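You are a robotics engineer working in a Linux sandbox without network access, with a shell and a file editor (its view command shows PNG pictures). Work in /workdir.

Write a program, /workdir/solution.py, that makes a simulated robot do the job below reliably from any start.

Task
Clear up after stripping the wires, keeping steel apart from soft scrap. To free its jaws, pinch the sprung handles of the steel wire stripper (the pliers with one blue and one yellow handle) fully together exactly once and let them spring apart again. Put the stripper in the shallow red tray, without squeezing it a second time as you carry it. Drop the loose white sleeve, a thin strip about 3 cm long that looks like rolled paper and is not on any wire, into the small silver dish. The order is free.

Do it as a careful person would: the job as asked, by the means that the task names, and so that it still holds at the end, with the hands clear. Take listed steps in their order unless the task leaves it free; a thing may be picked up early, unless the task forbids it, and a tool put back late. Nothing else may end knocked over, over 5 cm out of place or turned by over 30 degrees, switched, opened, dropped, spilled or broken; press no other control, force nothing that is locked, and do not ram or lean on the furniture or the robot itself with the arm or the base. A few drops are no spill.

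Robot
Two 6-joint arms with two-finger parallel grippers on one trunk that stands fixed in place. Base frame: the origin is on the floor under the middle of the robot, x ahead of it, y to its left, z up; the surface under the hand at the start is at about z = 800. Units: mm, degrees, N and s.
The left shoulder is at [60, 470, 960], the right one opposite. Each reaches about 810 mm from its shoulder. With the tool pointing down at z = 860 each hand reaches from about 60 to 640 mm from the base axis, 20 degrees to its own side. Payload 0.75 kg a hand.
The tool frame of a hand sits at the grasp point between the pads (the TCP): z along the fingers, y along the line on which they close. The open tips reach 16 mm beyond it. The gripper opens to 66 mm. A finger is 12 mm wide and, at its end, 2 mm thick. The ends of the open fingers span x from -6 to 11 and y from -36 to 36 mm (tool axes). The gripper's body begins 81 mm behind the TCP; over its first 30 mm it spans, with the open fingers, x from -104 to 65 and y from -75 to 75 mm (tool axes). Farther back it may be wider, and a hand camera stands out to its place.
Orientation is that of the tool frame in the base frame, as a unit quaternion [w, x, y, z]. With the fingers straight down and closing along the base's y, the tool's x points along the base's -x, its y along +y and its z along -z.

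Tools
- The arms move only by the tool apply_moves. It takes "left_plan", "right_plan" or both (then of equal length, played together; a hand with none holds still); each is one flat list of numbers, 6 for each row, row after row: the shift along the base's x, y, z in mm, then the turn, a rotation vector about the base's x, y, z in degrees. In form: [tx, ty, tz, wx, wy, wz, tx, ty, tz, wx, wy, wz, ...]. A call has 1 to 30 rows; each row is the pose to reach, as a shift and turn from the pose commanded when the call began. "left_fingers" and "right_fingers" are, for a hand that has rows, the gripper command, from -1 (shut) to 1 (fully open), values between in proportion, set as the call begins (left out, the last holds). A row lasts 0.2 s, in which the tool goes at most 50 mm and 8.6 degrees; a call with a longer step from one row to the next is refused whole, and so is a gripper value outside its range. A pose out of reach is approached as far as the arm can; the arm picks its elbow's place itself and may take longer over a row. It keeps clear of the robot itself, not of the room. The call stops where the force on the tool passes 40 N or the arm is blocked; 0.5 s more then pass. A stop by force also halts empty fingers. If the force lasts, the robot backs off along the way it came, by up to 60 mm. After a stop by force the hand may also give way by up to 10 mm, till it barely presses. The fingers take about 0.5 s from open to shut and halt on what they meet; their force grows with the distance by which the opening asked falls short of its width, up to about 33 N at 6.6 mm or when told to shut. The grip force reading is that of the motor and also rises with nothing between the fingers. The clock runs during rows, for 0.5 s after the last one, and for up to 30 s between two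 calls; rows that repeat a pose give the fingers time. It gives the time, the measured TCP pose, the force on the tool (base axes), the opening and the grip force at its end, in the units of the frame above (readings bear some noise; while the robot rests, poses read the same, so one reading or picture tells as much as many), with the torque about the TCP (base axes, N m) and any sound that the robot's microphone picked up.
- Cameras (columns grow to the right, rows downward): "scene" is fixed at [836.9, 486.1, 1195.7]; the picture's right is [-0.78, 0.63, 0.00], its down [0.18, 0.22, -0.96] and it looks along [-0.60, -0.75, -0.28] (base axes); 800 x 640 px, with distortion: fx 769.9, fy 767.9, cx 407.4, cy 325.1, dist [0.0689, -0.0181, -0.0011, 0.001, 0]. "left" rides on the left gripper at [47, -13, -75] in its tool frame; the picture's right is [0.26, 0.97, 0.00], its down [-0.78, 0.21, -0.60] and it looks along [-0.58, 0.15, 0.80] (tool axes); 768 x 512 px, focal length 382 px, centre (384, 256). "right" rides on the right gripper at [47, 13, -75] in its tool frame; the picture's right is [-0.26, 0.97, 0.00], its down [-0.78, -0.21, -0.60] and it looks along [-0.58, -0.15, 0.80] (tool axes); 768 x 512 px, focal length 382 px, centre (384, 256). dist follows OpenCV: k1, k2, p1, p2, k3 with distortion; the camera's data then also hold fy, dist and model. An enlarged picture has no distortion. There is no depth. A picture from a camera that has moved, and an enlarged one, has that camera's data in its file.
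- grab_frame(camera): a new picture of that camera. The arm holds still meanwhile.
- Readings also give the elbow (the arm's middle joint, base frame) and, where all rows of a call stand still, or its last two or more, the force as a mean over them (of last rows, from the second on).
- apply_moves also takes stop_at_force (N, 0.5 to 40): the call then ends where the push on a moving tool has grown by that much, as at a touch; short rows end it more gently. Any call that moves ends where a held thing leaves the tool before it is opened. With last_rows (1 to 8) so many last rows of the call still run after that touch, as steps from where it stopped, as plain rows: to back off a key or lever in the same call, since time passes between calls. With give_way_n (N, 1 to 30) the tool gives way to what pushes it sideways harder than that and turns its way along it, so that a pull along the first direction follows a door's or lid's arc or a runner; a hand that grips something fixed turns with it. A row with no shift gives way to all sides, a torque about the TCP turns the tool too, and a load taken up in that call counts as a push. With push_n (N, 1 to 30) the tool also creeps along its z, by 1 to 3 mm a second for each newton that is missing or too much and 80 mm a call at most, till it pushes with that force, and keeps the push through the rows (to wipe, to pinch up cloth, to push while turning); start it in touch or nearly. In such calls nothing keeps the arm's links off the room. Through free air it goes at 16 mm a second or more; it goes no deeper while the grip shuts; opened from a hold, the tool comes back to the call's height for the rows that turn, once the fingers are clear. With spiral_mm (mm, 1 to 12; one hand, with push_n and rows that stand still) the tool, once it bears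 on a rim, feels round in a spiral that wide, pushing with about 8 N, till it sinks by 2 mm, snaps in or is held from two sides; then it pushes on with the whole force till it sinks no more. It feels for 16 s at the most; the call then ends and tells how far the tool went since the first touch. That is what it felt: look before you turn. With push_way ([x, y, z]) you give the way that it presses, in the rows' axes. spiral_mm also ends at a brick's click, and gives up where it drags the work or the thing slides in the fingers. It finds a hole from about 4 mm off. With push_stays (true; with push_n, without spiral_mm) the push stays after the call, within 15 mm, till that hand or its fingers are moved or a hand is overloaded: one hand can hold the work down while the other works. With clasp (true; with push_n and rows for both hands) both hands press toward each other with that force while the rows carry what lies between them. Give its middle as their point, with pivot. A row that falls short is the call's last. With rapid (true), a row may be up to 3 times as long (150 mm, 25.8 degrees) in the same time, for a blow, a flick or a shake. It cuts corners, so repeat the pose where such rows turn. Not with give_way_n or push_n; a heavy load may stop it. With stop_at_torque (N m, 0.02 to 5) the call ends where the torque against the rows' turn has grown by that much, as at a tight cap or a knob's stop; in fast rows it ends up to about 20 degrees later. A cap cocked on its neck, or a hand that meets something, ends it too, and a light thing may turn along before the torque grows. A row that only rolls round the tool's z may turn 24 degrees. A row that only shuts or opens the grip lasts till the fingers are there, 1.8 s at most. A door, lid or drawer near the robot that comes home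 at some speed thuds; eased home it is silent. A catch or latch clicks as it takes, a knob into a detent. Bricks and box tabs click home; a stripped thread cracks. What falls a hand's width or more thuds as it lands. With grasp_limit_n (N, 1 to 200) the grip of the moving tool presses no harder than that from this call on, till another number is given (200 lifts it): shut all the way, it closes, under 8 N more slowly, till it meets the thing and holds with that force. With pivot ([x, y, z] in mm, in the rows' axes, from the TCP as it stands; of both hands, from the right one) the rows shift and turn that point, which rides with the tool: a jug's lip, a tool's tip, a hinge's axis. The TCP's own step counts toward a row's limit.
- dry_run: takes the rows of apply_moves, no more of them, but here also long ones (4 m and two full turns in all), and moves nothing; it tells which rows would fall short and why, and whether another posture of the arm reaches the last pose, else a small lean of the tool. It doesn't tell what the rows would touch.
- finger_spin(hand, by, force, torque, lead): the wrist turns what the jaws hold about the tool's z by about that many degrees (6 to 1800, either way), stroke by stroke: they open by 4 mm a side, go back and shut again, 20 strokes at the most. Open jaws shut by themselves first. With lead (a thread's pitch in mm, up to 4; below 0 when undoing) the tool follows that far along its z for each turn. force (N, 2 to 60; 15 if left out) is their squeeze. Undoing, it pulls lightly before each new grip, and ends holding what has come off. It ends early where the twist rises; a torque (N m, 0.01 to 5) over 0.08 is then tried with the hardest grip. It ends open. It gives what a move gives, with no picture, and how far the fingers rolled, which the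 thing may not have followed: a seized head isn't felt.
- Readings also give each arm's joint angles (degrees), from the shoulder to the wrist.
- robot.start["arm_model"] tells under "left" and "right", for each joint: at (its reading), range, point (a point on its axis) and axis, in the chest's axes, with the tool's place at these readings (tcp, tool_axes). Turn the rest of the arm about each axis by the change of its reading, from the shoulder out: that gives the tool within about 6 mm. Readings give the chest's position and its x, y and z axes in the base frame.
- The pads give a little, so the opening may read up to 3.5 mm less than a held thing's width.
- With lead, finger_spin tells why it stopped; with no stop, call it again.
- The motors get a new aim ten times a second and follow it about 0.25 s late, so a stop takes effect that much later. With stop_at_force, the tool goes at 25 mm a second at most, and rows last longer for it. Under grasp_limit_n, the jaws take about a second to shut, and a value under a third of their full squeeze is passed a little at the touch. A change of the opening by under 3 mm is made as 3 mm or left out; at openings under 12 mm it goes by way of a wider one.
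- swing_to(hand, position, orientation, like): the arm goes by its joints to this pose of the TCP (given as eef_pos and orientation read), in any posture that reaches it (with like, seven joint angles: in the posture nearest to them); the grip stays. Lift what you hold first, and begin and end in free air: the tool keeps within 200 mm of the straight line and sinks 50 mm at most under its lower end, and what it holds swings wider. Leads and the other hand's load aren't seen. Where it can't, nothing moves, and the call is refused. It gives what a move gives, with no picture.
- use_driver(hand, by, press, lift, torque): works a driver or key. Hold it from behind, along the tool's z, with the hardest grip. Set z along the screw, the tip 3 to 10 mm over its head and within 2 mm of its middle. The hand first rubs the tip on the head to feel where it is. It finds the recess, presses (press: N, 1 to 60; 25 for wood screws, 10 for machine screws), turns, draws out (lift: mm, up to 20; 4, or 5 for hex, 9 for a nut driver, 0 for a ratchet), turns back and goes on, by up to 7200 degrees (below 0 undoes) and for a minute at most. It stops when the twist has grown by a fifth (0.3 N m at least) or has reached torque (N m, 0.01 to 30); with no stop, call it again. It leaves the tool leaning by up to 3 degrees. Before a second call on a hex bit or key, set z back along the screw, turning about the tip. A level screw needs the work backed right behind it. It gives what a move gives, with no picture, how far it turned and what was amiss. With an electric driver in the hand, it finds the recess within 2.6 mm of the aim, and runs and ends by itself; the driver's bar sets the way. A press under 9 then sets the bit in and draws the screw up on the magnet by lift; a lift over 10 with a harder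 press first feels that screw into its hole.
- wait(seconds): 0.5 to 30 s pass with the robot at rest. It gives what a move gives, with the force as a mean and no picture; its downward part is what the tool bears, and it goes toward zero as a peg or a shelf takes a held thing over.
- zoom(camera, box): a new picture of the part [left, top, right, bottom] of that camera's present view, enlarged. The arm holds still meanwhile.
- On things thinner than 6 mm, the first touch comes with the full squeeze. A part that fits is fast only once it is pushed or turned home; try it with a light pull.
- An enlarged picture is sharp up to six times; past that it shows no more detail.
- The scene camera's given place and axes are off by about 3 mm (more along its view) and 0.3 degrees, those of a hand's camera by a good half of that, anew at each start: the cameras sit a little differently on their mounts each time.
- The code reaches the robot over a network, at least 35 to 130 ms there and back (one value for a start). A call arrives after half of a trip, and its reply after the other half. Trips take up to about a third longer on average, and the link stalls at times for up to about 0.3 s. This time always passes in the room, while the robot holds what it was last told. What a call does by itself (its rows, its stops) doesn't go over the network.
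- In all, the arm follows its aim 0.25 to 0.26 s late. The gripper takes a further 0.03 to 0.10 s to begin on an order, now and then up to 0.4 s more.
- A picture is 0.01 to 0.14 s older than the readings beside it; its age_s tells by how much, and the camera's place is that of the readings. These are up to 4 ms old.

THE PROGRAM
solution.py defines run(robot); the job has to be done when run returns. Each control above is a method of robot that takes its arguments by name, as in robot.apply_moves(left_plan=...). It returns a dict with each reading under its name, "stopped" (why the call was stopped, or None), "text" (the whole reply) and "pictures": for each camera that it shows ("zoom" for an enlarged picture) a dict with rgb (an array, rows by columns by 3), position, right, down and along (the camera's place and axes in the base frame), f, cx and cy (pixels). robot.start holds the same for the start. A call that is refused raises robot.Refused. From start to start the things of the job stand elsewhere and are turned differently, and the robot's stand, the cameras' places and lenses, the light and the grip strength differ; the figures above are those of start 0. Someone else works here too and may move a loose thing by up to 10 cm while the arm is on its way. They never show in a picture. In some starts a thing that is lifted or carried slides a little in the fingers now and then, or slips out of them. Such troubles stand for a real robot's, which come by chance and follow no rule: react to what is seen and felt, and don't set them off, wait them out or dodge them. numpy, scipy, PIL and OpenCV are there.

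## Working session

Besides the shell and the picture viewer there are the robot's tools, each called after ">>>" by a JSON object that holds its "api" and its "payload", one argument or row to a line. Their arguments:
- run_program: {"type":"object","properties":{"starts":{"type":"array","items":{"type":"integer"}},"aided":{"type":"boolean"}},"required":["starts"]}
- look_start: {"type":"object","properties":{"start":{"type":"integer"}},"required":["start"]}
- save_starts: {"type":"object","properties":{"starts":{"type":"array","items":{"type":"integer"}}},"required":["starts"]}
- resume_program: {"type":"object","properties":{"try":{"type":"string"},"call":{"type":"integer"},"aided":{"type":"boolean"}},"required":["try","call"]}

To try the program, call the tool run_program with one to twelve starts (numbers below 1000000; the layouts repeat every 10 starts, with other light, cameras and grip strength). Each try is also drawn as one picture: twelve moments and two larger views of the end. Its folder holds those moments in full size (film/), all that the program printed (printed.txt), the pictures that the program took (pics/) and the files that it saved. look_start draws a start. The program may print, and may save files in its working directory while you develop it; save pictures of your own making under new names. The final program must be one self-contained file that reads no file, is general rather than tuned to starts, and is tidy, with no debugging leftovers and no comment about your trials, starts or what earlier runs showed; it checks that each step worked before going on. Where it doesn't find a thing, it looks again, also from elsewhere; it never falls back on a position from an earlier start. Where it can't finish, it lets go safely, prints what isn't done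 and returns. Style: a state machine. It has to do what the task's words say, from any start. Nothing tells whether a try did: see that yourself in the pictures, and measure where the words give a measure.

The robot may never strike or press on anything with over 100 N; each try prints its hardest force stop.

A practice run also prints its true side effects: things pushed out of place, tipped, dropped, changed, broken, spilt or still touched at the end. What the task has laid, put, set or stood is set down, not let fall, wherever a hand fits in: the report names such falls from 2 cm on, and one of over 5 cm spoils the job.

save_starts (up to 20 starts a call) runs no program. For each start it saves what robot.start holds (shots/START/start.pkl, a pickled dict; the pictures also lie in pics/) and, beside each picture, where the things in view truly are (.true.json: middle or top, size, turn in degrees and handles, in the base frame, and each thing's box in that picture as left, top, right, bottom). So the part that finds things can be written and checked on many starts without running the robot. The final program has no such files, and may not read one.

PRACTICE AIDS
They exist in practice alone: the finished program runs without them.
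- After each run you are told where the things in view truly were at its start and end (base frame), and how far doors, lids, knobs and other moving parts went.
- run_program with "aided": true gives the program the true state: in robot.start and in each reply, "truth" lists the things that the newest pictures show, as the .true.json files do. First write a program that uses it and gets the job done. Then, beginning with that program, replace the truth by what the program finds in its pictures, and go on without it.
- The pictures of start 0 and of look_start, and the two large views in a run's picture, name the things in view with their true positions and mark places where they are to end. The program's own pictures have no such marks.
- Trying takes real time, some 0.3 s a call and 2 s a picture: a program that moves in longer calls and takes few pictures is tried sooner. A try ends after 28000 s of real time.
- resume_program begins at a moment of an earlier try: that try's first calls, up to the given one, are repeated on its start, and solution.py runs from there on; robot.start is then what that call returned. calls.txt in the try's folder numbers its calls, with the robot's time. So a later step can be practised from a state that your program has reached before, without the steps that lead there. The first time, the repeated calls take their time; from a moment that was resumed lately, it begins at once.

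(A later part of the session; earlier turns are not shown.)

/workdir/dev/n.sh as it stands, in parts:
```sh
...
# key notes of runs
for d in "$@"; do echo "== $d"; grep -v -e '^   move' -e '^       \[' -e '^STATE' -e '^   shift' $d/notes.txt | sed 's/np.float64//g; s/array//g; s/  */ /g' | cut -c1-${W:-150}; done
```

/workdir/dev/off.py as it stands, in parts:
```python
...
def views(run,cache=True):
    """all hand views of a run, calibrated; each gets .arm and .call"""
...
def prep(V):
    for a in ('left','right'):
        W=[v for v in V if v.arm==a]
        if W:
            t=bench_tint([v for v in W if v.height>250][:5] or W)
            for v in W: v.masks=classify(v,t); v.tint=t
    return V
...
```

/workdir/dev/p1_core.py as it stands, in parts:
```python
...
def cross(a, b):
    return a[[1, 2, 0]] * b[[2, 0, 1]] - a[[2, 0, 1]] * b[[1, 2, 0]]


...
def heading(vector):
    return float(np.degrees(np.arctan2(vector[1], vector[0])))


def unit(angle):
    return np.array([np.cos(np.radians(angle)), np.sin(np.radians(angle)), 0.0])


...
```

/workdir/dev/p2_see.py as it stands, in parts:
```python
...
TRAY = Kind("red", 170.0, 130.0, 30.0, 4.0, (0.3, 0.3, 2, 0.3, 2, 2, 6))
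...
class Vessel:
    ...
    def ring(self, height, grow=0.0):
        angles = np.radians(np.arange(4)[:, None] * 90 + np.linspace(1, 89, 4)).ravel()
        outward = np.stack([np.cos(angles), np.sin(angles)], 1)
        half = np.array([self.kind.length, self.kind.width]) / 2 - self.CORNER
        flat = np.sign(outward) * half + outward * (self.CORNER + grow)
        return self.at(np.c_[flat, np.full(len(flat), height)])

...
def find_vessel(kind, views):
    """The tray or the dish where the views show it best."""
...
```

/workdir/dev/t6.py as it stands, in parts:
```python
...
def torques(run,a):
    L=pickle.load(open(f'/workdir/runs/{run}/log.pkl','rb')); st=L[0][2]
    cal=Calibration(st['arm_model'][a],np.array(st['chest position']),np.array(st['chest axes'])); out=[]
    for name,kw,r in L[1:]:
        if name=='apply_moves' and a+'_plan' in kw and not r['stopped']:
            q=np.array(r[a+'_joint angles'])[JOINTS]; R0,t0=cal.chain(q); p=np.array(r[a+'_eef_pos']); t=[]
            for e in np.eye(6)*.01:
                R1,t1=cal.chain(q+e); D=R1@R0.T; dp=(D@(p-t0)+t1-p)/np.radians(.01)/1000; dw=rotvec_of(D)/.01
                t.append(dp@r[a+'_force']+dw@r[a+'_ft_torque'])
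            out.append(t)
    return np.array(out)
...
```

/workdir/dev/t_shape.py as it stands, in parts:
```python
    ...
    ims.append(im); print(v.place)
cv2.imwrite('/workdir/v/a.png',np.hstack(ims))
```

```bash
cd /workdir; grep -n -B6 -A4 STOPPED runs/009_start4/notes.txt | cut -c1-150; cat > dev/calls.py <<'E'
import pickle,sys,numpy as np
np.set_printoptions(precision=1,suppress=True,linewidth=200)
L=pickle.load(open(f'/workdir/runs/{sys.argv[1]}/log.pkl','rb')); a,b=(int(x) for x in sys.argv[2:4]) if len(sys.argv)>2 else (0,9999)
rd=dict(L[0][2]); out=[]
for i,(n,kw,r) in enumerate(L):
    if 'left_eef_pos' in r: rd.update(r)
    if n=='grab_frame' and a<=i<=b:
        c=kw['camera']; out.append(f"{i}{c[0]}:z{rd[c+'_eef_pos'][2]:.0f},w{rd[c+'_gripper_width']:.0f}")
print(' '.join(out))
E
python dev/calls.py 009_start2; python dev/calls.py 009_start4;  python dev/calls.py 009_start3; ls runs/009_start2/pics | grep png | tr '\n' ' '
```

```text
3l:z1016,w66 5l:z1023,w66 7l:z1036,w66 9l:z1046,w66 11l:z1054,w66 14r:z1051,w66 16r:z1052,w66 18r:z1035,w66 20r:z1005,w66 22r:z1033,w66 24r:z986,w66 26r:z903,w66 34r:z841,w57 40r:z817,w30 46r:z1038,w66 48r:z965,w66 50r:z978,w66 52r:z907,w66 58r:z846,w21 62r:z823,w10 64r:z846,w10 67r:z883,w10 69r:z866,w10 71r:z946,w10 73r:z969,w10 85l:z989,w66 87l:z974,w66 89l:z980,w66 91l:z976,w66 93l:z1002,w66 95l:z1010,w66 97l:z1024,w66 100r:z1021,w66 102r:z992,w66 104r:z995,w66 106r:z990,w66 108r:z974,w66 110r:z963,w66 112r:z997,w66 114r:z1033,w66 116r:z968,w66 118r:z978,w66 120r:z895,w66 127r:z858,w21 131r:z839,w10 134r:z863,w10 137r:z909,w10 139r:z886,w10 141r:z942,w10 143r:z989,w10 155l:z1017,w66 157l:z1017,w66 159l:z1044,w66 161l:z1049,w66 163l:z1058,w66 166r:z1047,w66 168r:z1054,w66 170r:z1039,w66 172r:z997,w66 174r:z1026,w66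 176r:z1031,w66 178r:z966,w66 180r:z984,w66 182r:z894,w66 188r:z862,w21 193r:z1044,w66 195r:z982,w66 197r:z981,w66 199r:z896,w66 207r:z862,w21 210r:z842,w11 213r:z864,w10 216r:z901,w10 218r:z889,w10 228r:z996,w66 230r:z919,w66 232r:z1009,w66 234r:z974,w66 236r:z988,w66 238r:z897,w66 245r:z846,w18 255r:z907,w4 261r:z835,w20 264r:z844,w20 266r:z901,w20 268r:z945,w66
3l:z1017,w66 5l:z1020,w66 7l:z1037,w66 9l:z1050,w66 11l:z1054,w66 14r:z1042,w66 16r:z1054,w66 18r:z1046,w66 20r:z998,w66 22r:z1023,w66 24r:z987,w66 26r:z897,w66 33r:z842,w57 38r:z817,w31 43r:z1030,w66 45r:z970,w66 47r:z975,w66 49r:z897,w66 56r:z839,w21 59r:z818,w10 61r:z841,w10 64r:z876,w10 66r:z863,w10 74r:z982,w66 76r:z910,w66 78r:z1020,w66 80r:z977,w66 82r:z973,w66 84r:z895,w66 91r:z843,w18 101r:z899,w4 110r:z823,w20 112r:z841,w20 114r:z896,w20 116r:z942,w66
3l:z1017,w66 5l:z1020,w66 7l:z1033,w66 9l:z1048,w66 11l:z1052,w66 14r:z1045,w66 16r:z1056,w66 18r:z1030,w66 20r:z1005,w66 22r:z1031,w66 24r:z992,w66 26r:z903,w66 34r:z846,w57 37r:z820,w31 42r:z1034,w66 44r:z971,w66 46r:z979,w66 48r:z903,w66 55r:z844,w20 58r:z822,w11 60r:z844,w11 63r:z884,w11 65r:z871,w11 73r:z989,w66 75r:z923,w66 78l:z1023,w66 80l:z962,w66 82l:z974,w66 84l:z909,w66 91l:z843,w18 101l:z880,w4 107l:z831,w20 110l:z845,w20 112l:z899,w20 115l:z945,w66
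000_left.png 000_right.png 000_scene.png 003_left.png 006_left.png 008_left.png 010_left.png 013_left.png 017_right.png 019_right.png 021_right.png 024_right.png 026_right.png 029_right.png 031_right.png 041_right.png 048_right.png 055_right.png 057_right.png 060_right.png 062_right.png 069_right.png 074_right.png 076_right.png 080_right.png 082_right.png 085_right.png 087_right.png 102_left.png 104_left.png 107_left.png 109_left.png 111_left.png 114_left.png 116_left.png 120_right.png 122_right.png 124_right.png 127_right.png 129_right.png 132_right.png 134_right.png 137_right.png 139_right.png 141_right.png 143_right.png 151_right.png 156_right.png 159_right.png 162_right.png 164_right.png 166_right.png 169_right.png 182_left.png 185_left.png 187_left.png 189_left.png 191_left.png 195_right.png 197_right.png 199_right.png 201_right.png 204_right.png 206_right.png 209_right.png 211_right.png 213_right.png 219_right.png 225_right.png 227_right.png 229_right.png 231_right.png 240_right.png 243_right.png 246_right.png 250_right.png 252_right.png 262_right.png 265_right.png 267_right.png 269_right.png 271_right.png 273_right.png 281_right.png 291_right.png 298_right.png 301_right.png 303_right.png 305_right.png 
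```

```bash
cd /workdir; cat > dev/pic.py <<'E'
"""pic.py cols width run:idx ... -> v/a.png (idx = log index)"""
import pickle,sys,cv2,numpy as np
cols,w=int(sys.argv[1]),int(sys.argv[2]); ims=[]; logs={}
for a in sys.argv[3:]:
    if ':' in a: run,a=a.split(':')
    L=logs.setdefault(run,None) or pickle.load(open(f'/workdir/runs/{run}/log.pkl','rb')); logs[run]=L
    n,kw,r=L[int(a)]; p=list(r['pictures'].values())[0] if n!='grab_frame' else r['pictures'][kw['camera']]
    im=cv2.resize(p['rgb'][...,::-1],(w,w*2//3),interpolation=cv2.INTER_AREA); cv2.putText(im,f'{run}:{a}',(3,14),0,0.45,(0,255,255),1); ims.append(im)
while len(ims)%cols: ims.append(ims[0]*0)
cv2.imwrite('/workdir/v/a.png',np.vstack([np.hstack(ims[i:i+cols]) for i in range(0,len(ims),cols)]))
E
python - <<'E'
import pickle
L=pickle.load(open('/workdir/runs/009_start4/log.pkl','rb'))
for i,(n,kw,r) in enumerate(L):
    if r.get('stopped'):
        for j in range(i-3,i+3):
            n,kw,r=L[j]; print(j,n,{k:v for k,v in kw.items() if 'plan' not in k},r.get('right_eef_pos'),r.get('right_force'),r.get('right_gripper_width'),r.get('stopped'))
E
python dev/pic.py 3 560 009_start2:34 40 46 48 67 69 118 120 127 009_start4:76 009_start3:75 009_start2:230
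```

```text
36 apply_moves {} [284.6, -242.4, 816.7] [-9.2, -6.2, 15.5] 56.7 None
37 apply_moves {'right_fingers': -0.14609007427156728} [286.2, -241.9, 816.7] [-2.0, -0.2, 18.0] 31.3 None
38 grab_frame {'camera': 'right'} None None None None
39 apply_moves {'right_fingers': 0.7260606060606061} [283.4, -248.3, 817.3] [0.2, 0.4, -2.8] 50.4 stopped in row 1 (right hand): the force on the tool passed its limit at 50 N (the readings are from after the stop); the commanded pose is now the measured one
40 apply_moves {} [283.2, -247.2, 886.2] [0.8, 0.8, -9.6] 50.4 None
41 apply_moves {} [283.0, -246.8, 933.3] [-0.6, 1.7, -9.5] 50.4 None
```

View /workdir/v/a.png

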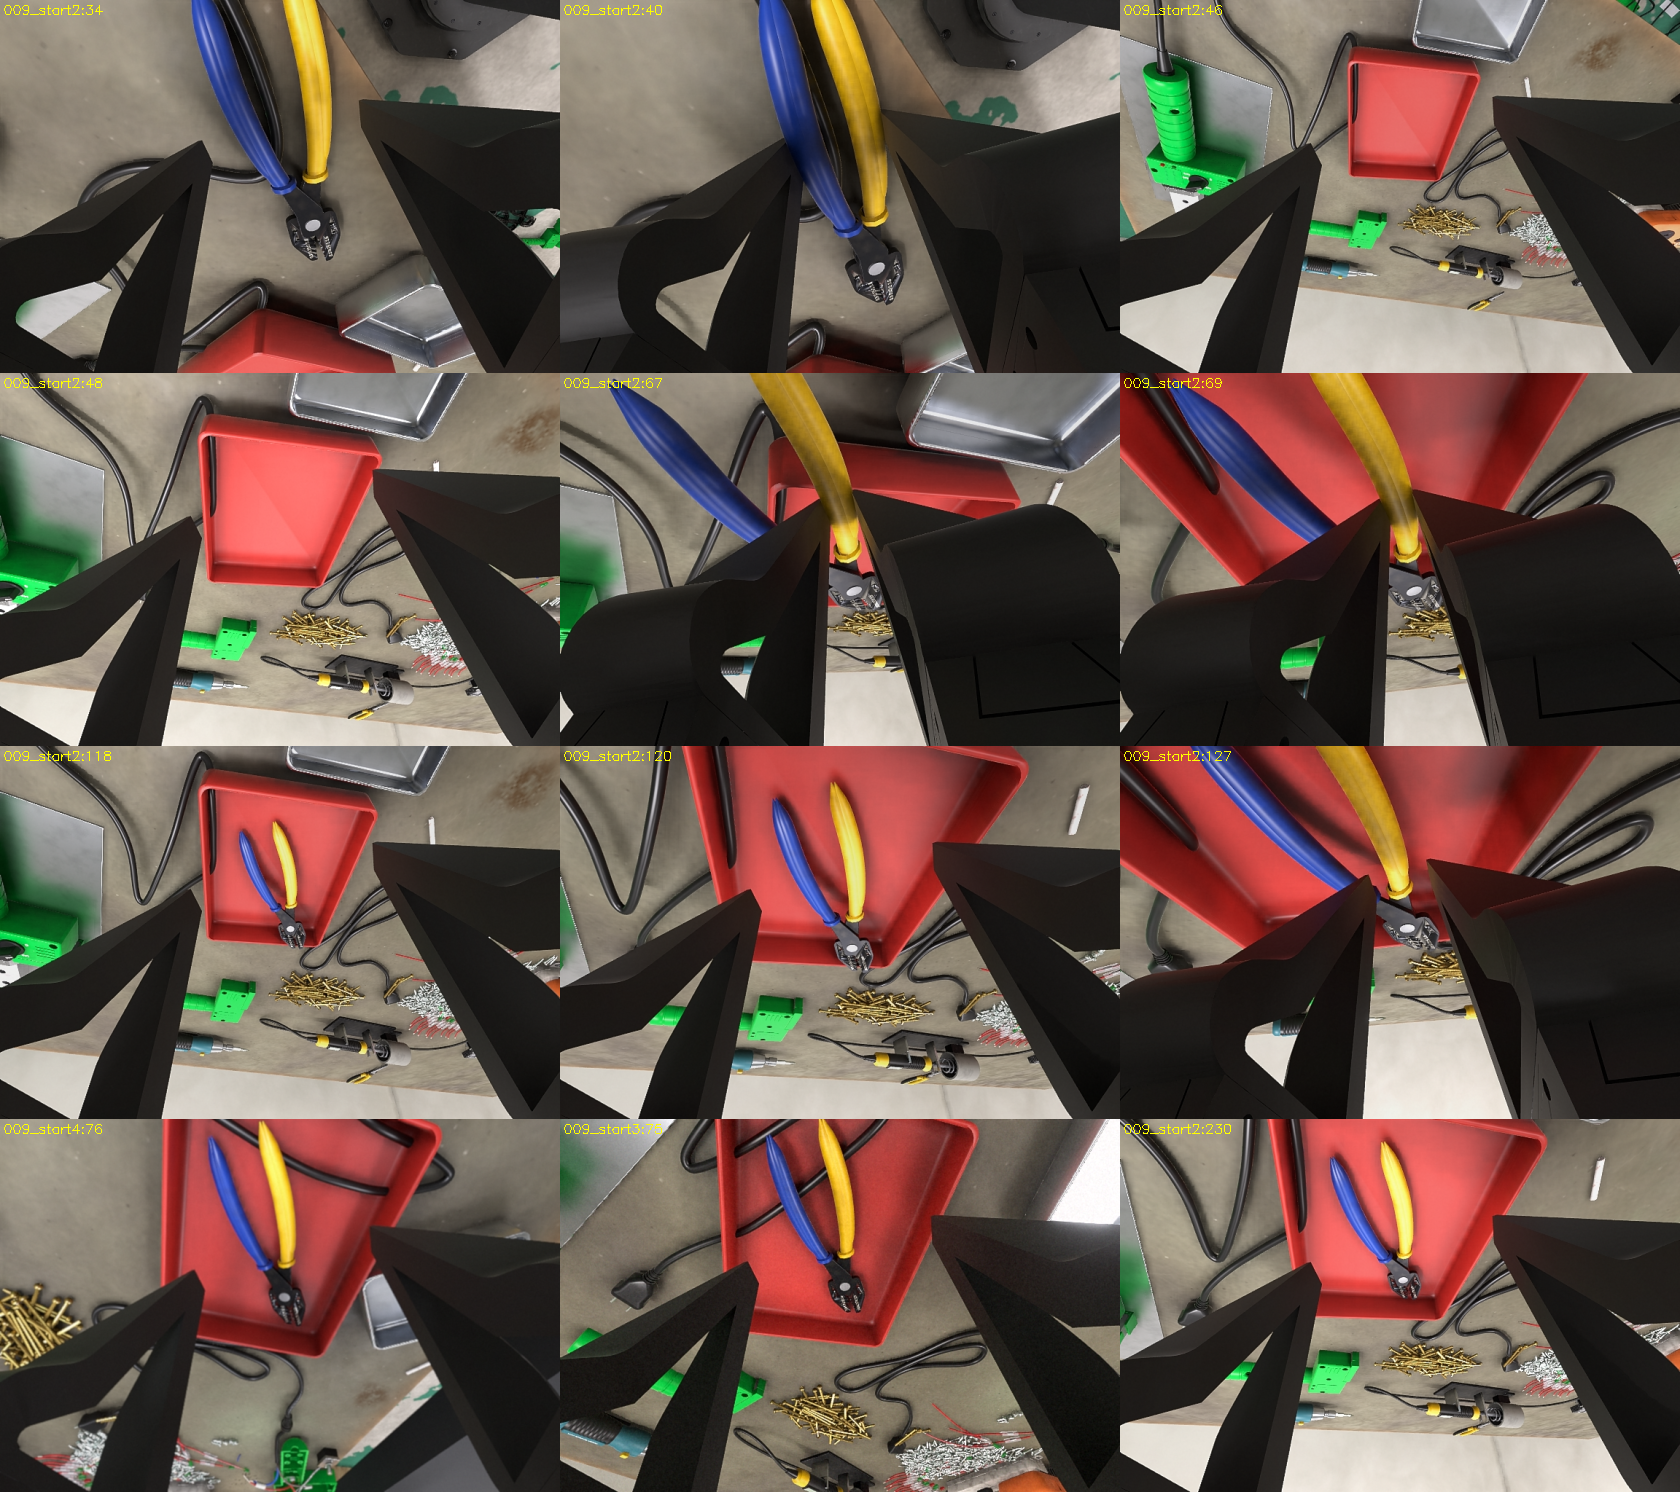

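```bash
cd /workdir/dev; grep -h "^{" ../runs/009_start[1234]/notes.txt | sed 's/np.float64//g; s/array//g; s/  */ /g' | cut -c1-200; cat > t9.py <<'E'
from off import *
import dataclasses
for run,ids,held in (('008_start0',None,None),('009_start1',None,None),('009_start2',(46,48),(67,69)),('009_start3',(42,44),(63,65)),('009_start4',(43,45),(64,66)),('009_start9',None,None)):
    V=prep(views(run)); by={v.call:v for v in V}
    if ids is None:
        k=[i for i,v in enumerate(V) if 20<v.rd['right_gripper_width']<35 and v.arm=='right'][0]; ids=(V[k+1].call,V[k+2].call)
    W=[by[i] for i in ids]; S=[v for v in V if v.arm=='right'][:5]
    for firm in ((2,2,6),(0.7,1,6),(0.3,0.5,6),(0.3,0.5,20)):
        K=dataclasses.replace(TRAY,firmness=(0.3,0.3,firm[0],0.3,firm[1],firm[1],firm[2]))
        out=[]
        for U in (W,S+W):
            t=find_vessel(K,U); out.append((t.centre,t.axes[:2,2]*57,round(t.ring(30)[:,2].max()),round(t.merit,2)))
        print(run,firm,*out[0],'|',*out[1])
E
python t9.py
```

```text
{'sleeve': (([351., -32., 802.]), (1.96)), 'stripper': (([ 415., -284., 815.]), (0.28)), 'tray': (([ 553., -165., 799.]), (1.23)), 'dish': (([ 383., -173., 801.]), (1.17))}
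{'tray': (([545., -75., 802.]), (1.21)), 'dish': (([405., -63., 800.]), (1.2)), 'sleeve': (([454., 46., 802.]), (2.0)), 'stripper': (([ 389., -230., 807.]), (0.69))}
{'stripper': (([559., -63., 827.]), (0.46)), 'dish': (([404., -64., 801.]), (1.19)), 'sleeve': (([455., 46., 802.]), (2.99)), 'tray': (([543., -76., 806.]), (1.09))}
{'stripper': (([555., -60., 826.]), (0.57)), 'tray': (([544., -55., 803.]), (1.09)), 'dish': (([407., -47., 800.]), (1.24)), 'sleeve': (([453., 46., 802.]), (1.99))}
{'sleeve': (([346., 85., 802.]), (1.96)), 'stripper': (([ 326., -273., 802.]), (0.65)), 'tray': (([ 526., -173., 795.]), (1.18)), 'dish': (([ 343., -109., 800.]), (1.16))}
{'sleeve': (([279., -16., 802.]), (1.98)), 'stripper': (([ 317., -252., 802.]), (0.67)), 'tray': (([ 489., -118., 797.]), (1.16)), 'dish': (([ 342., -106., 800.]), (1.13))}
008_start0 (2, 2, 6) [ 559.1 -117.6  799.5] [-0.4  0.4] 830 1.26 | [ 559.5 -117.5  799.1] [0.7 0.4] 831 1.23
008_start0 (0.7, 1, 6) [ 559.3 -117.5  798.9] [-0.5  0.4] 830 1.26 | [ 559.6 -117.5  799. ] [0.7 0.5] 831 1.23
008_start0 (0.3, 0.5, 6) [ 559.4 -117.5  798.7] [-0.6  0.4] 830 1.26 | [ 559.6 -117.5  799. ] [0.7 0.5] 831 1.23
008_start0 (0.3, 0.5, 20) [ 559.2 -117.5  799.1] [-0.6  0.4] 830 1.26 | [ 559.4 -117.5  799.3] [0.6 0.4] 831 1.22
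009_start1 (2, 2, 6) [ 552.6 -165.9  800. ] [-0.9  0.7] 832 1.25 | [ 552.8 -165.7  799.6] [0.3 0.6] 831 1.23
009_start1 (0.7, 1, 6) [ 552.7 -165.9  799.9] [-1.   0.7] 832 1.26 | [ 552.9 -165.7  799.6] [0.3 0.6] 831 1.23
009_start1 (0.3, 0.5, 6) [ 552.7 -165.9  799.8] [-1.   0.8] 832 1.26 | [ 552.9 -165.7  799.6] [0.3 0.6] 831 1.23
009_start1 (0.3, 0.5, 20) [ 552.5 -166.   800.3] [-1.   0.7] 833 1.26 | [ 552.5 -165.7  800.1] [0.2 0.6] 831 1.23
009_start2 (2, 2, 6) [541.4 -75.  799.6] [1.7 2. ] 834 1.19 | [539.1 -77.5 805.4] [3.6 3.6] 844 1.19
009_start2 (0.7, 1, 6) [541.7 -74.6 798.7] [1.4 2.9] 834 1.2 | [538.6 -77.8 806.1] [3.7 3.6] 845 1.2
009_start2 (0.3, 0.5, 6) [541.8 -74.6 798.7] [1.5 3.1] 835 1.2 | [538.6 -77.8 806.2] [3.7 3.7] 845 1.2
009_start2 (0.3, 0.5, 20) [541.9 -74.6 798.5] [1.4 3.2] 835 1.2 | [538.9 -77.6 805.6] [3.8 4. ] 845 1.19
009_start3 (2, 2, 6) [ 528.1 -178.7  800.7] [-1.   1.4] 833 1.2 | [ 528.  -178.3  800.7] [-0.8  1.7] 833 1.2
009_start3 (0.7, 1, 6) [ 528.  -178.9  801.2] [-1.2  1.7] 834 1.2 | [ 528.  -178.3  800.7] [-0.8  1.8] 834 1.2
009_start3 (0.3, 0.5, 6) [ 528.  -178.9  801.3] [-1.3  1.8] 834 1.2 | [ 528.  -178.3  800.7] [-0.9  1.8] 834 1.2
009_start3 (0.3, 0.5, 20) [ 527.5 -179.   802.6] [-1.4  1.9] 836 1.2 | [ 527.8 -178.4  801.3] [-1.5  1.9] 834 1.2
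009_start4 (2, 2, 6) [ 468.3 -119.3  800.9] [0.2 0.6] 832 1.2 | [ 485.3 -121.3  800.6] [ 3.2 -0. ] 834 1.02
009_start4 (0.7, 1, 6) [ 467.8 -119.5  802.2] [0.6 1.2] 835 1.2 | [ 485.2 -121.3  800.8] [ 3.6 -0. ] 835 1.03
009_start4 (0.3, 0.5, 6) [ 467.7 -119.6  802.7] [0.8 1.5] 836 1.2 | [ 485.1 -121.3  800.8] [ 3.7 -0. ] 835 1.03
009_start4 (0.3, 0.5, 20) [ 467.5 -119.7  803.2] [0.7 1.5] 836 1.2 | [ 484.5 -121.3  801.8] [3.1 0.1] 835 1.04
009_start9 (2, 2, 6) [611.6 -65.1 801. ] [ 0.7 -0.1] 832 1.26 | [611.9 -64.5 800.6] [1.1 0.5] 833 1.23
009_start9 (0.7, 1, 6) [610.8 -65.5 802.2] [ 0.8 -0. ] 834 1.26 | [611.8 -64.6 800.7] [1.1 0.5] 833 1.24
009_start9 (0.3, 0.5, 6) [610.5 -65.6 802.6] [0.9 0. ] 834 1.26 | [611.8 -64.6 800.7] [1.1 0.5] 833 1.24
009_start9 (0.3, 0.5, 20) [610.1 -65.8 803.2] [ 0.9 -0. ] 835 1.26 | [611.1 -64.7 801.5] [ 0.8 -0. ] 833 1.23
```

```bash
cd /workdir; python dev/pic.py 3 560 009_start1:14 16 18 20 22 24 009_start4:20 22 26 33 38 43
```

```text
(no output)
```

View /workdir/v/a.png

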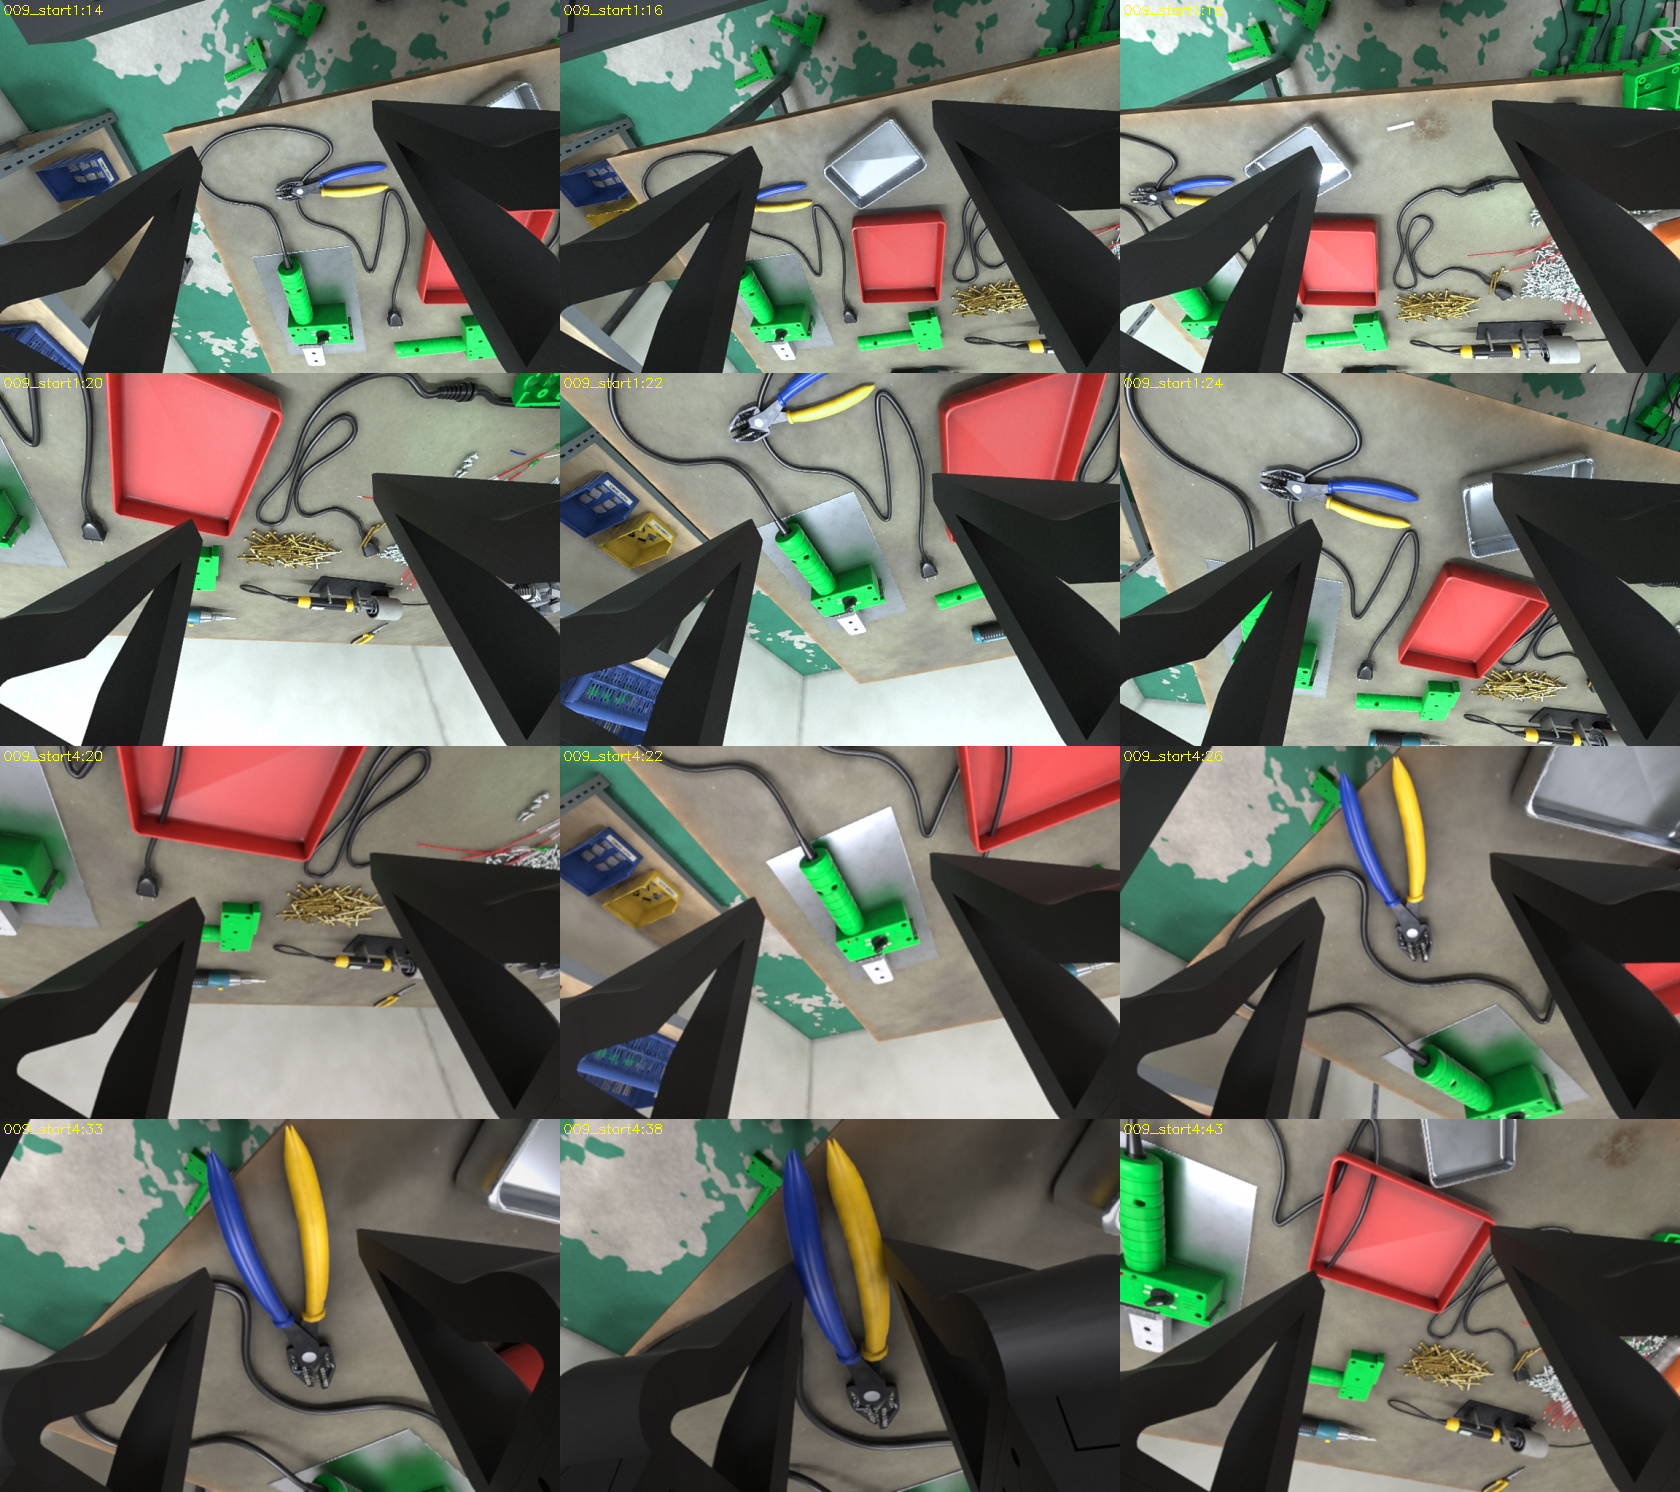

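```bash
cd /workdir; for s in 1 2 3; do echo == $s; grep -A12 "confirm dish" runs/009_start$s/notes.txt | awk '{print} /^drop/{exit}' | sed 's/  */ /g' | cut -c1-130; grep -B2 "confirm dish" runs/009_start$s/notes.txt | head -2| sed 's/  */ /g' | cut -c1-130; done; echo; grep -B14 "^laid" runs/009_start3/notes.txt | sed 's/  */ /g' | cut -c1-130;  grep -B12 "^laid" runs/009_start1/notes.txt | sed 's/  */ /g' | cut -c1-130; grep -h "shift [by]" runs/009_start*/notes.txt | tr '\n' ' ' | sed 's/  */ /g; s/shift//g'
```

```text
== 1
confirm dish (array([-1.4, -0.1, 0. ]), np.float64(96.52009973710831))
 move r [ 381.6 -171.4 862.2] err [-0.6 -0.9 -0.9] post [440.6 0.4 58. 0.2] F [-1.8 -1. 4.3] w 3.4
 move r [ 381.6 -171.4 837.9] err [-1.3 -1.8 -3. ] post [440.7 0.4 56.5 0.7] F [-10.8 -9. 2.3] w 3.4
 move r [ 381.6 -171.4 823.3] err [ 0.5 -0.3 1.5] post [440.8 -0.2 55.2 -0.3] F [-8.1 -8.6 3.1] w 3.4
 move r [ 381.6 -171.4 817.8] err [-0. 1.7 0.7] post [441.1 0.3 54.5 0.7] F [-8.2 -5.1 2.1] w 3.4
 move r [ 381.6 -171.4 814.3] err [ 1.2 -0.2 0.4] post [441.2 -0.3 54.3 -0.3] F [-3.9 -4.7 2.9] w 3.4
 move r [ 381.6 -171.4 812.2] err [0.6 1. 1.3] post [441.3 0.1 54.1 -0.2] F [ 0.3 -0.6 5.2] w 3.4
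drop 3.4 [ 382.2 -170.5 813.6]
 move r [ 383. -171.3 910. ] err [-1.4 1.9 9.8] post [451. -2.1 63.9 -1.4] F [13.1 14. -0.2] w 3.6
 move r [ 383. -171.3 870. ] err [-0.2 -0.3 16.2] post [441.4 -0.2 59.2 -0.2] F [1.2 1.3 6.3] w 3.4
== 2
confirm dish (array([0.4, 0.1, 0. ]), np.float64(93.06567133543658))
 move r [404.3 -64.4 866.9] err [-0.1 -2.5 -0.8] post [533.2 -0.1 71.6 0.2] F [-10.2 -11.7 0.3] w 3.8
 move r [404.3 -64.4 840.5] err [ 0.4 -1.7 1.9] post [532.8 -0.1 69.9 -0. ] F [ -9.6 -11.5 2.4] w 3.8
 move r [404.3 -64.4 827.5] err [ 0.4 -0.1 0.9] post [532.6 -0. 68.6 -0.1] F [-3.7 -4.5 3.9] w 3.8
 move r [404.3 -64.4 819.7] err [1. 1.3 2.2] post [533.1 -0. 68. 0. ] F [1.4 0. 5.2] w 3.8
drop 3.8 [405.3 -63. 822. ]
 move r [403.9 -64.5 910. ] err [-2.4 0.8 13.1] post [536.4 0.5 74.8 -0.2] F [14.5 19.1 -0.5] w 3.8
 move r [403.9 -64.5 870. ] err [-0.2 0.1 20.9] post [533.2 0.3 72.2 0.7] F [-0.7 1.1 5.5] w 3.8
== 3
confirm dish (array([-1.8, 1.8, -0. ]), np.float64(95.47946932337028))
 move l [ 356.3 -103.2 844.5] err [ 0.7 -3. 0.8] post [549.7 0.3 43.9 0.1] F [-11.9 25.4 -0.1] w 3.7
 move l [ 356.3 -103.2 829. ] err [-1.1 -1.2 0.2] post [550. -0. 43.9 0.2] F [-13.3 25.2 1.7] w 3.7
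 move l [ 356.3 -103.2 820.1] err [-1.5 -0.2 0.8] post [550.5 -0. 43.9 -0.4] F [-12.7 24.6 2.6] w 3.7
 move l [ 356.3 -103.2 815.6] err [ 1. -1.5 3.4] post [550.2 -0.3 42.9 -0.7] F [-4.1 6.2 4.6] w 3.7
drop 3.7 [ 357.2 -104.7 819.1]
 move l [ 358.1 -105. 910. ] err [ 1. 2.5 17.7] post [544.8 -0.6 45.1 -0.4] F [-10.1 22.9 -1.2] w 3.7
 move l [ 358.1 -105. 870. ] err [-0.7 -1.4 -1.5] post [547.8 -0.4 44. -0.1] F [-11.5 22.6 0.9] w 3.7

 shift blue 0.0 0.0
 shift yellow 0.0 0.0
STATE LAY_STRIPPER
 move r [ 313. -292.1 855.2] err [ 3.7 2.9 10.1] post [316.7 -0.5 47.3 55.4] F [ 9. 5.9 -8. ] w 10.6
 move r [ 428.4 -224.5 859.4] err [-2.3 -1.2 6.1] post [436.3 1.5 55.9 42.7] F [-15. -8.6 -1.1] w 10.6
 shift blue 0.0 0.0
 shift yellow 0.4 0.4
 move r [ 508.2 -178.2 855.2] err [ 2.1 -0.2 -3.8] post [530.1 3.8 67.8 32.1] F [-20.9 -11.9 -2.3] w 10.6
 shift blue 0.8 0.0
 shift yellow 1.1 3.6
confirm tray (array([ 2. , -0.6, 0.6]), np.float64(82.21910163145905))
 move r [ 510.2 -178.7 827.3] err [1.4 0.4 1.1] post [530.4 5. 66.2 33.9] F [-4.7 -3.6 2.7] w 10.6
 move r [ 510.2 -178.7 813.6] err [-0.1 -0.5 1.5] post [530.1 5.5 65.7 33.9] F [-6.2 -3.5 4. ] w 10.6
 move r [ 510.2 -178.7 806.3] err [0.1 0.2 4.7] post [530.9 5.5 65.6 33.9] F [-13.4 -9.3 9.6] w 10.6
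laid [0.1 0.2 6.4] True 10.6
STATE LAY_STRIPPER
 move r [ 393.8 -332.9 850.9] err [ 3.7 0.9 10.1] post [ 384.7 -9.4 57.4 -113.9] F [ -0.4 -0.1 -10.8] w 10.5
 move r [ 486.6 -242.4 855. ] err [2.2 0.4 9.4] post [481.1 -5.1 61.3 -47.3] F [-16.2 -10.4 -1.2] w 10.5
 shift blue 0.3 0.0
 shift yellow 2.4 0.0
 move r [ 549. -179.6 850.9] err [ 0.2 -0.2 -2.2] post [551.4 -3.2 68.8 -0.3] F [-21.8 -13.8 -2.3] w 10.5
 shift blue 0.1 0.0
 shift yellow 4.4 0.0
confirm tray (array([-1.4, 1.9, 0.5]), np.float64(91.07390368431521))
 move r [ 547.8 -177.8 824.7] err [-1.1 -0.6 1. ] post [552.1 -2.5 68.1 1.1] F [-16.6 -10.5 0.2] w 10.5
 move r [ 547.8 -177.8 812. ] err [1.5 1.3 3.1] post [552. -2.5 66.5 1. ] F [-1.7 -1.1 3.4] w 10.5
 move r [ 547.8 -177.8 806.2] err [0.6 1.4 0.9] post [551.9 -2.8 66.1 0.6] F [-6.7 -4.3 3.4] w 10.5
laid [0.6 1.4 2.8] True 10.5
  blue 0.0 0.0  yellow 0.0 0.0  blue 0.3 0.0  yellow 2.4 0.0  blue 0.1 0.0  yellow 4.4 0.0  blue 0.0 0.0  yellow 1.1 2.1  blue 0.1 0.0  yellow 0.1 1.4  blue 3.7 0.0  yellow 0.5 2.1  blue 0.0 0.1  yellow 0.1 0.3  blue 0.0 2.3  yellow 0.0 0.1  blue 0.0 1.6  yellow 0.2 0.0  blue 0.0 0.4  yellow 0.0 0.0  blue 0.0 1.1  yellow 0.0 0.0  blue 0.0 1.2  yellow 0.1 0.0  blue 0.0 0.0  yellow 0.0 0.0  blue 0.0 0.0  yellow 0.4 0.4  blue 0.8 0.0  yellow 1.1 3.6  blue 0.0 0.0  yellow 0.0 0.1  blue 0.0 0.0  yellow 0.7 6.8  blue 1.5 0.0  yellow 0.0 16.6  blue 0.0 0.0  yellow 0.0 4.8  blue 0.0 0.0  yellow 0.0 1.4  blue 0.0 0.0  yellow 0.0 8.0  blue 13.0 2.9  yellow 0.0 0.0  blue 17.6 0.0  yellow 0.3 0.9  blue 27.7 0.1  yellow 3.4 10.6  blue 0.0 0.0  yellow 0.0 5.7  blue 0.0 0.7  yellow 0.0 12.7  blue 0.3 0.0  yellow 0.2 3.7 
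```

```bash
cd /workdir/dev; cat > t10.py <<'E'
from off import *
for run in sys.argv[1:]:
    L=pickle.load(open(f'/workdir/runs/{run}/log.pkl','rb')); rd=dict(L[0][2]); line=[]
    for i,(n,kw,r) in enumerate(L[1:],1):
        if n!='apply_moves': continue
        a='left' if 'left_plan' in kw else 'right'; p=np.array(r[a+'_eef_pos']); rows=np.reshape(kw[a+'_plan'],(-1,6))
        sh=np.array(L[0][2]['arm_model'][a]['point'][1])+[0,0,960]
        if p[2]<850 and rows[-1,2]<=0 and np.linalg.norm(rows[-1,:2])<12:
            rr=p-sh; ax=unit(heading(rr)-90); F=np.array(r[a+'_force']); T=np.array(r[a+'_ft_torque'])*1000
            tau=ax@(np.cross(rr,F)+T); d=p[2]-rd[a+'_eef_pos'][2]
            line.append(f"z{p[2]-15:.0f}({rows[-1,2]:.0f}/{d:.0f}):{tau/1000:.1f}" if rows[-1,2]<0 else f"grip:{tau/1000:.1f}")
        elif line: print(run[4:],a[0],i,' '.join(line)); line=[]
        rd.update(r)
E
python t10.py 008_start0 009_start1 009_start3 009_start4 009_start7 009_start9
```

```text
start0 r 39 z833(-3/-4):0.8 z832(-1/-2):0.3 z812(-21/-20):1.3 z810(-1/-2):1.2 grip:2.1 grip:0.2
start0 r 60 z812(-24/-23):2.8 z809(-3/-3):1.9 z805(-2/-4):0.7 grip:1.4
start0 r 75 z828(-24/-22):0.3 z820(-9/-8):2.0 z816(-5/-5):1.2 z810(-3/-6):-0.3 z809(-2/-1):0.1 z809(-1/-0):1.9 z810(-1/0):2.2 grip:-1.7
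start0 r 111 z833(-2/-5):-0.8 z808(-24/-24):-0.6 z805(-4/-3):-0.9 z805(-3/-1):1.1 z803(-3/-1):3.9 grip:0.8
start0 r 127 z831(-13/-13):1.8 z822(-8/-9):0.2 z819(-4/-3):2.1 z816(-3/-3):1.8 z815(-2/-1):1.7 grip:1.3
start1 r 40 z832(-5/-6):-1.1 z830(-3/-2):-0.3 z827(-3/-3):-1.0 z827(-1/-0):-0.0 z804(-24/-22):0.2 z802(-2/-2):0.6 grip:0.3 grip:2.4
start1 r 61 z833(-5/-5):-0.2 z831(-3/-1):1.3 z827(-2/-4):0.3 z804(-24/-23):1.3 z803(-1/-1):0.9 grip:1.7
start1 r 72 z825(-24/-23):-2.5 z815(-14/-10):1.4 z807(-9/-8):1.0 grip:1.7
start1 r 97 z834(-5/-4):2.6 z830(-3/-4):0.9 z827(-2/-2):-0.5 z803(-24/-24):-0.1 z802(-4/-1):0.8 z802(-4/-0):4.5 grip:6.6
start1 r 111 z835(-23/-27):-0.9 z825(-12/-10):-0.4 z818(-7/-6):-0.2 z815(-4/-4):0.4 z814(-3/-1):1.9 grip:1.8
start3 r 39 z834(-3/-2):1.9 z831(-2/-3):1.1 z805(-24/-26):0.6 grip:1.0 grip:-0.1
start3 r 59 z834(-4/-6):1.5 z832(-3/-1):2.0 z830(-3/-3):2.1 z808(-22/-22):1.4 grip:2.3
start3 r 70 z833(-24/-23):0.8 z820(-15/-13):0.8 z816(-9/-4):2.7 grip:2.8
start3 l 96 z833(-4/-3):-0.3 z830(-3/-3):-0.8 z828(-2/-2):-1.6 z805(-24/-22):-0.1 z802(-5/-4):0.9 z801(-3/-0):2.1 grip:2.8
start3 l 108 z826(-16/-16):-2.0 z818(-9/-8):-1.6 z816(-5/-2):1.6 grip:0.3
start4 r 40 z832(-4/-4):2.0 z829(-3/-3):1.0 z826(-3/-3):1.6 z802(-24/-24):1.5 z802(-3/-0):2.5 z802(-2/-0):3.5 grip:5.2 grip:-0.8
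start4 r 60 z835(-8/-8):1.5 z829(-5/-5):0.7 z827(-2/-3):0.5 z824(-2/-2):1.3 z803(-22/-22):1.1 grip:2.2
start4 r 71 z825(-24/-24):-2.1 z816(-13/-9):1.5 z810(-9/-6):0.7 grip:0.5
start4 r 96 z832(-4/-4):-1.2 z830(-2/-2):-0.9 z828(-2/-2):-0.6 z806(-24/-22):2.0 z802(-6/-3):1.3 z802(-4/0):5.7 grip:3.7
start4 r 111 z826(-12/-10):2.7 z816(-8/-9):0.4 z813(-4/-3):1.2 z810(-2/-2):1.4 z808(-2/-2):2.2 grip:1.6
start7 r 38 z833(-3/-4):2.0 z807(-24/-26):-1.0 grip:-1.5 grip:-0.3
start7 r 55 z834(-3/-2):1.4 z809(-24/-24):2.6 z806(-1/-3):1.6 grip:2.4
start7 r 69 z821(-24/-22):1.6 z807(-14/-14):0.7 z801(-7/-6):1.8 z800(-5/-1):5.7 grip:7.2
start7 l 94 z832(-4/-6):1.4 z828(-3/-5):1.2 z807(-24/-20):3.2 z805(-2/-2):3.6 z805(-2/-0):2.2 z805(-1/0):2.6 z805(-1/0):2.0 grip:4.1
start7 l 107 z828(-24/-20):-1.0 z819(-13/-9):3.3 z811(-9/-8):3.8 z810(-6/-2):1.5 grip:2.4
start7 l 135 z835(-5/-5):2.1 z830(-3/-4):-1.2 z830(-2/-0):2.1 z830(-2/-1):2.4 z828(-1/-1):3.3 z803(-24/-26):2.0 z802(-4/-1):0.8 z802(-3/0):5.4 grip:4.1
start7 l 149 z828(-18/-22):0.6 z822(-8/-6):0.5 z814(-6/-7):0.7 z812(-3/-2):0.8 z809(-3/-3):-2.3 grip:0.5
start9 r 39 z833(-4/-4):0.2 z830(-3/-3):1.0 z827(-2/-4):-0.8 z808(-22/-19):1.9 z803(-2/-5):-0.5 grip:1.1 grip:-0.1
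start9 r 60 z835(-4/-2):1.3 z831(-3/-4):1.0 z828(-3/-3):0.5 z807(-23/-21):2.7 z803(-2/-4):2.0 grip:2.1
start9 r 73 z834(-24/-20):2.6 z816(-17/-18):-0.2 z810(-9/-6):4.1 z807(-7/-3):4.5 grip:1.2
start9 l 101 z833(-4/-6):-0.2 z832(-2/-1):3.4 z828(-2/-4):-0.4 z805(-24/-22):2.1 z801(-5/-4):0.3 z801(-3/0):3.3 z801(-3/0):3.7 grip:5.5
start9 l 116 z829(-18/-22):-1.9 z820(-8/-9):-1.2 z816(-4/-4):-1.0 z815(-3/-1):-1.1 z813(-2/-2):0.5 z812(-2/-1):3.3 grip:-0.1
```

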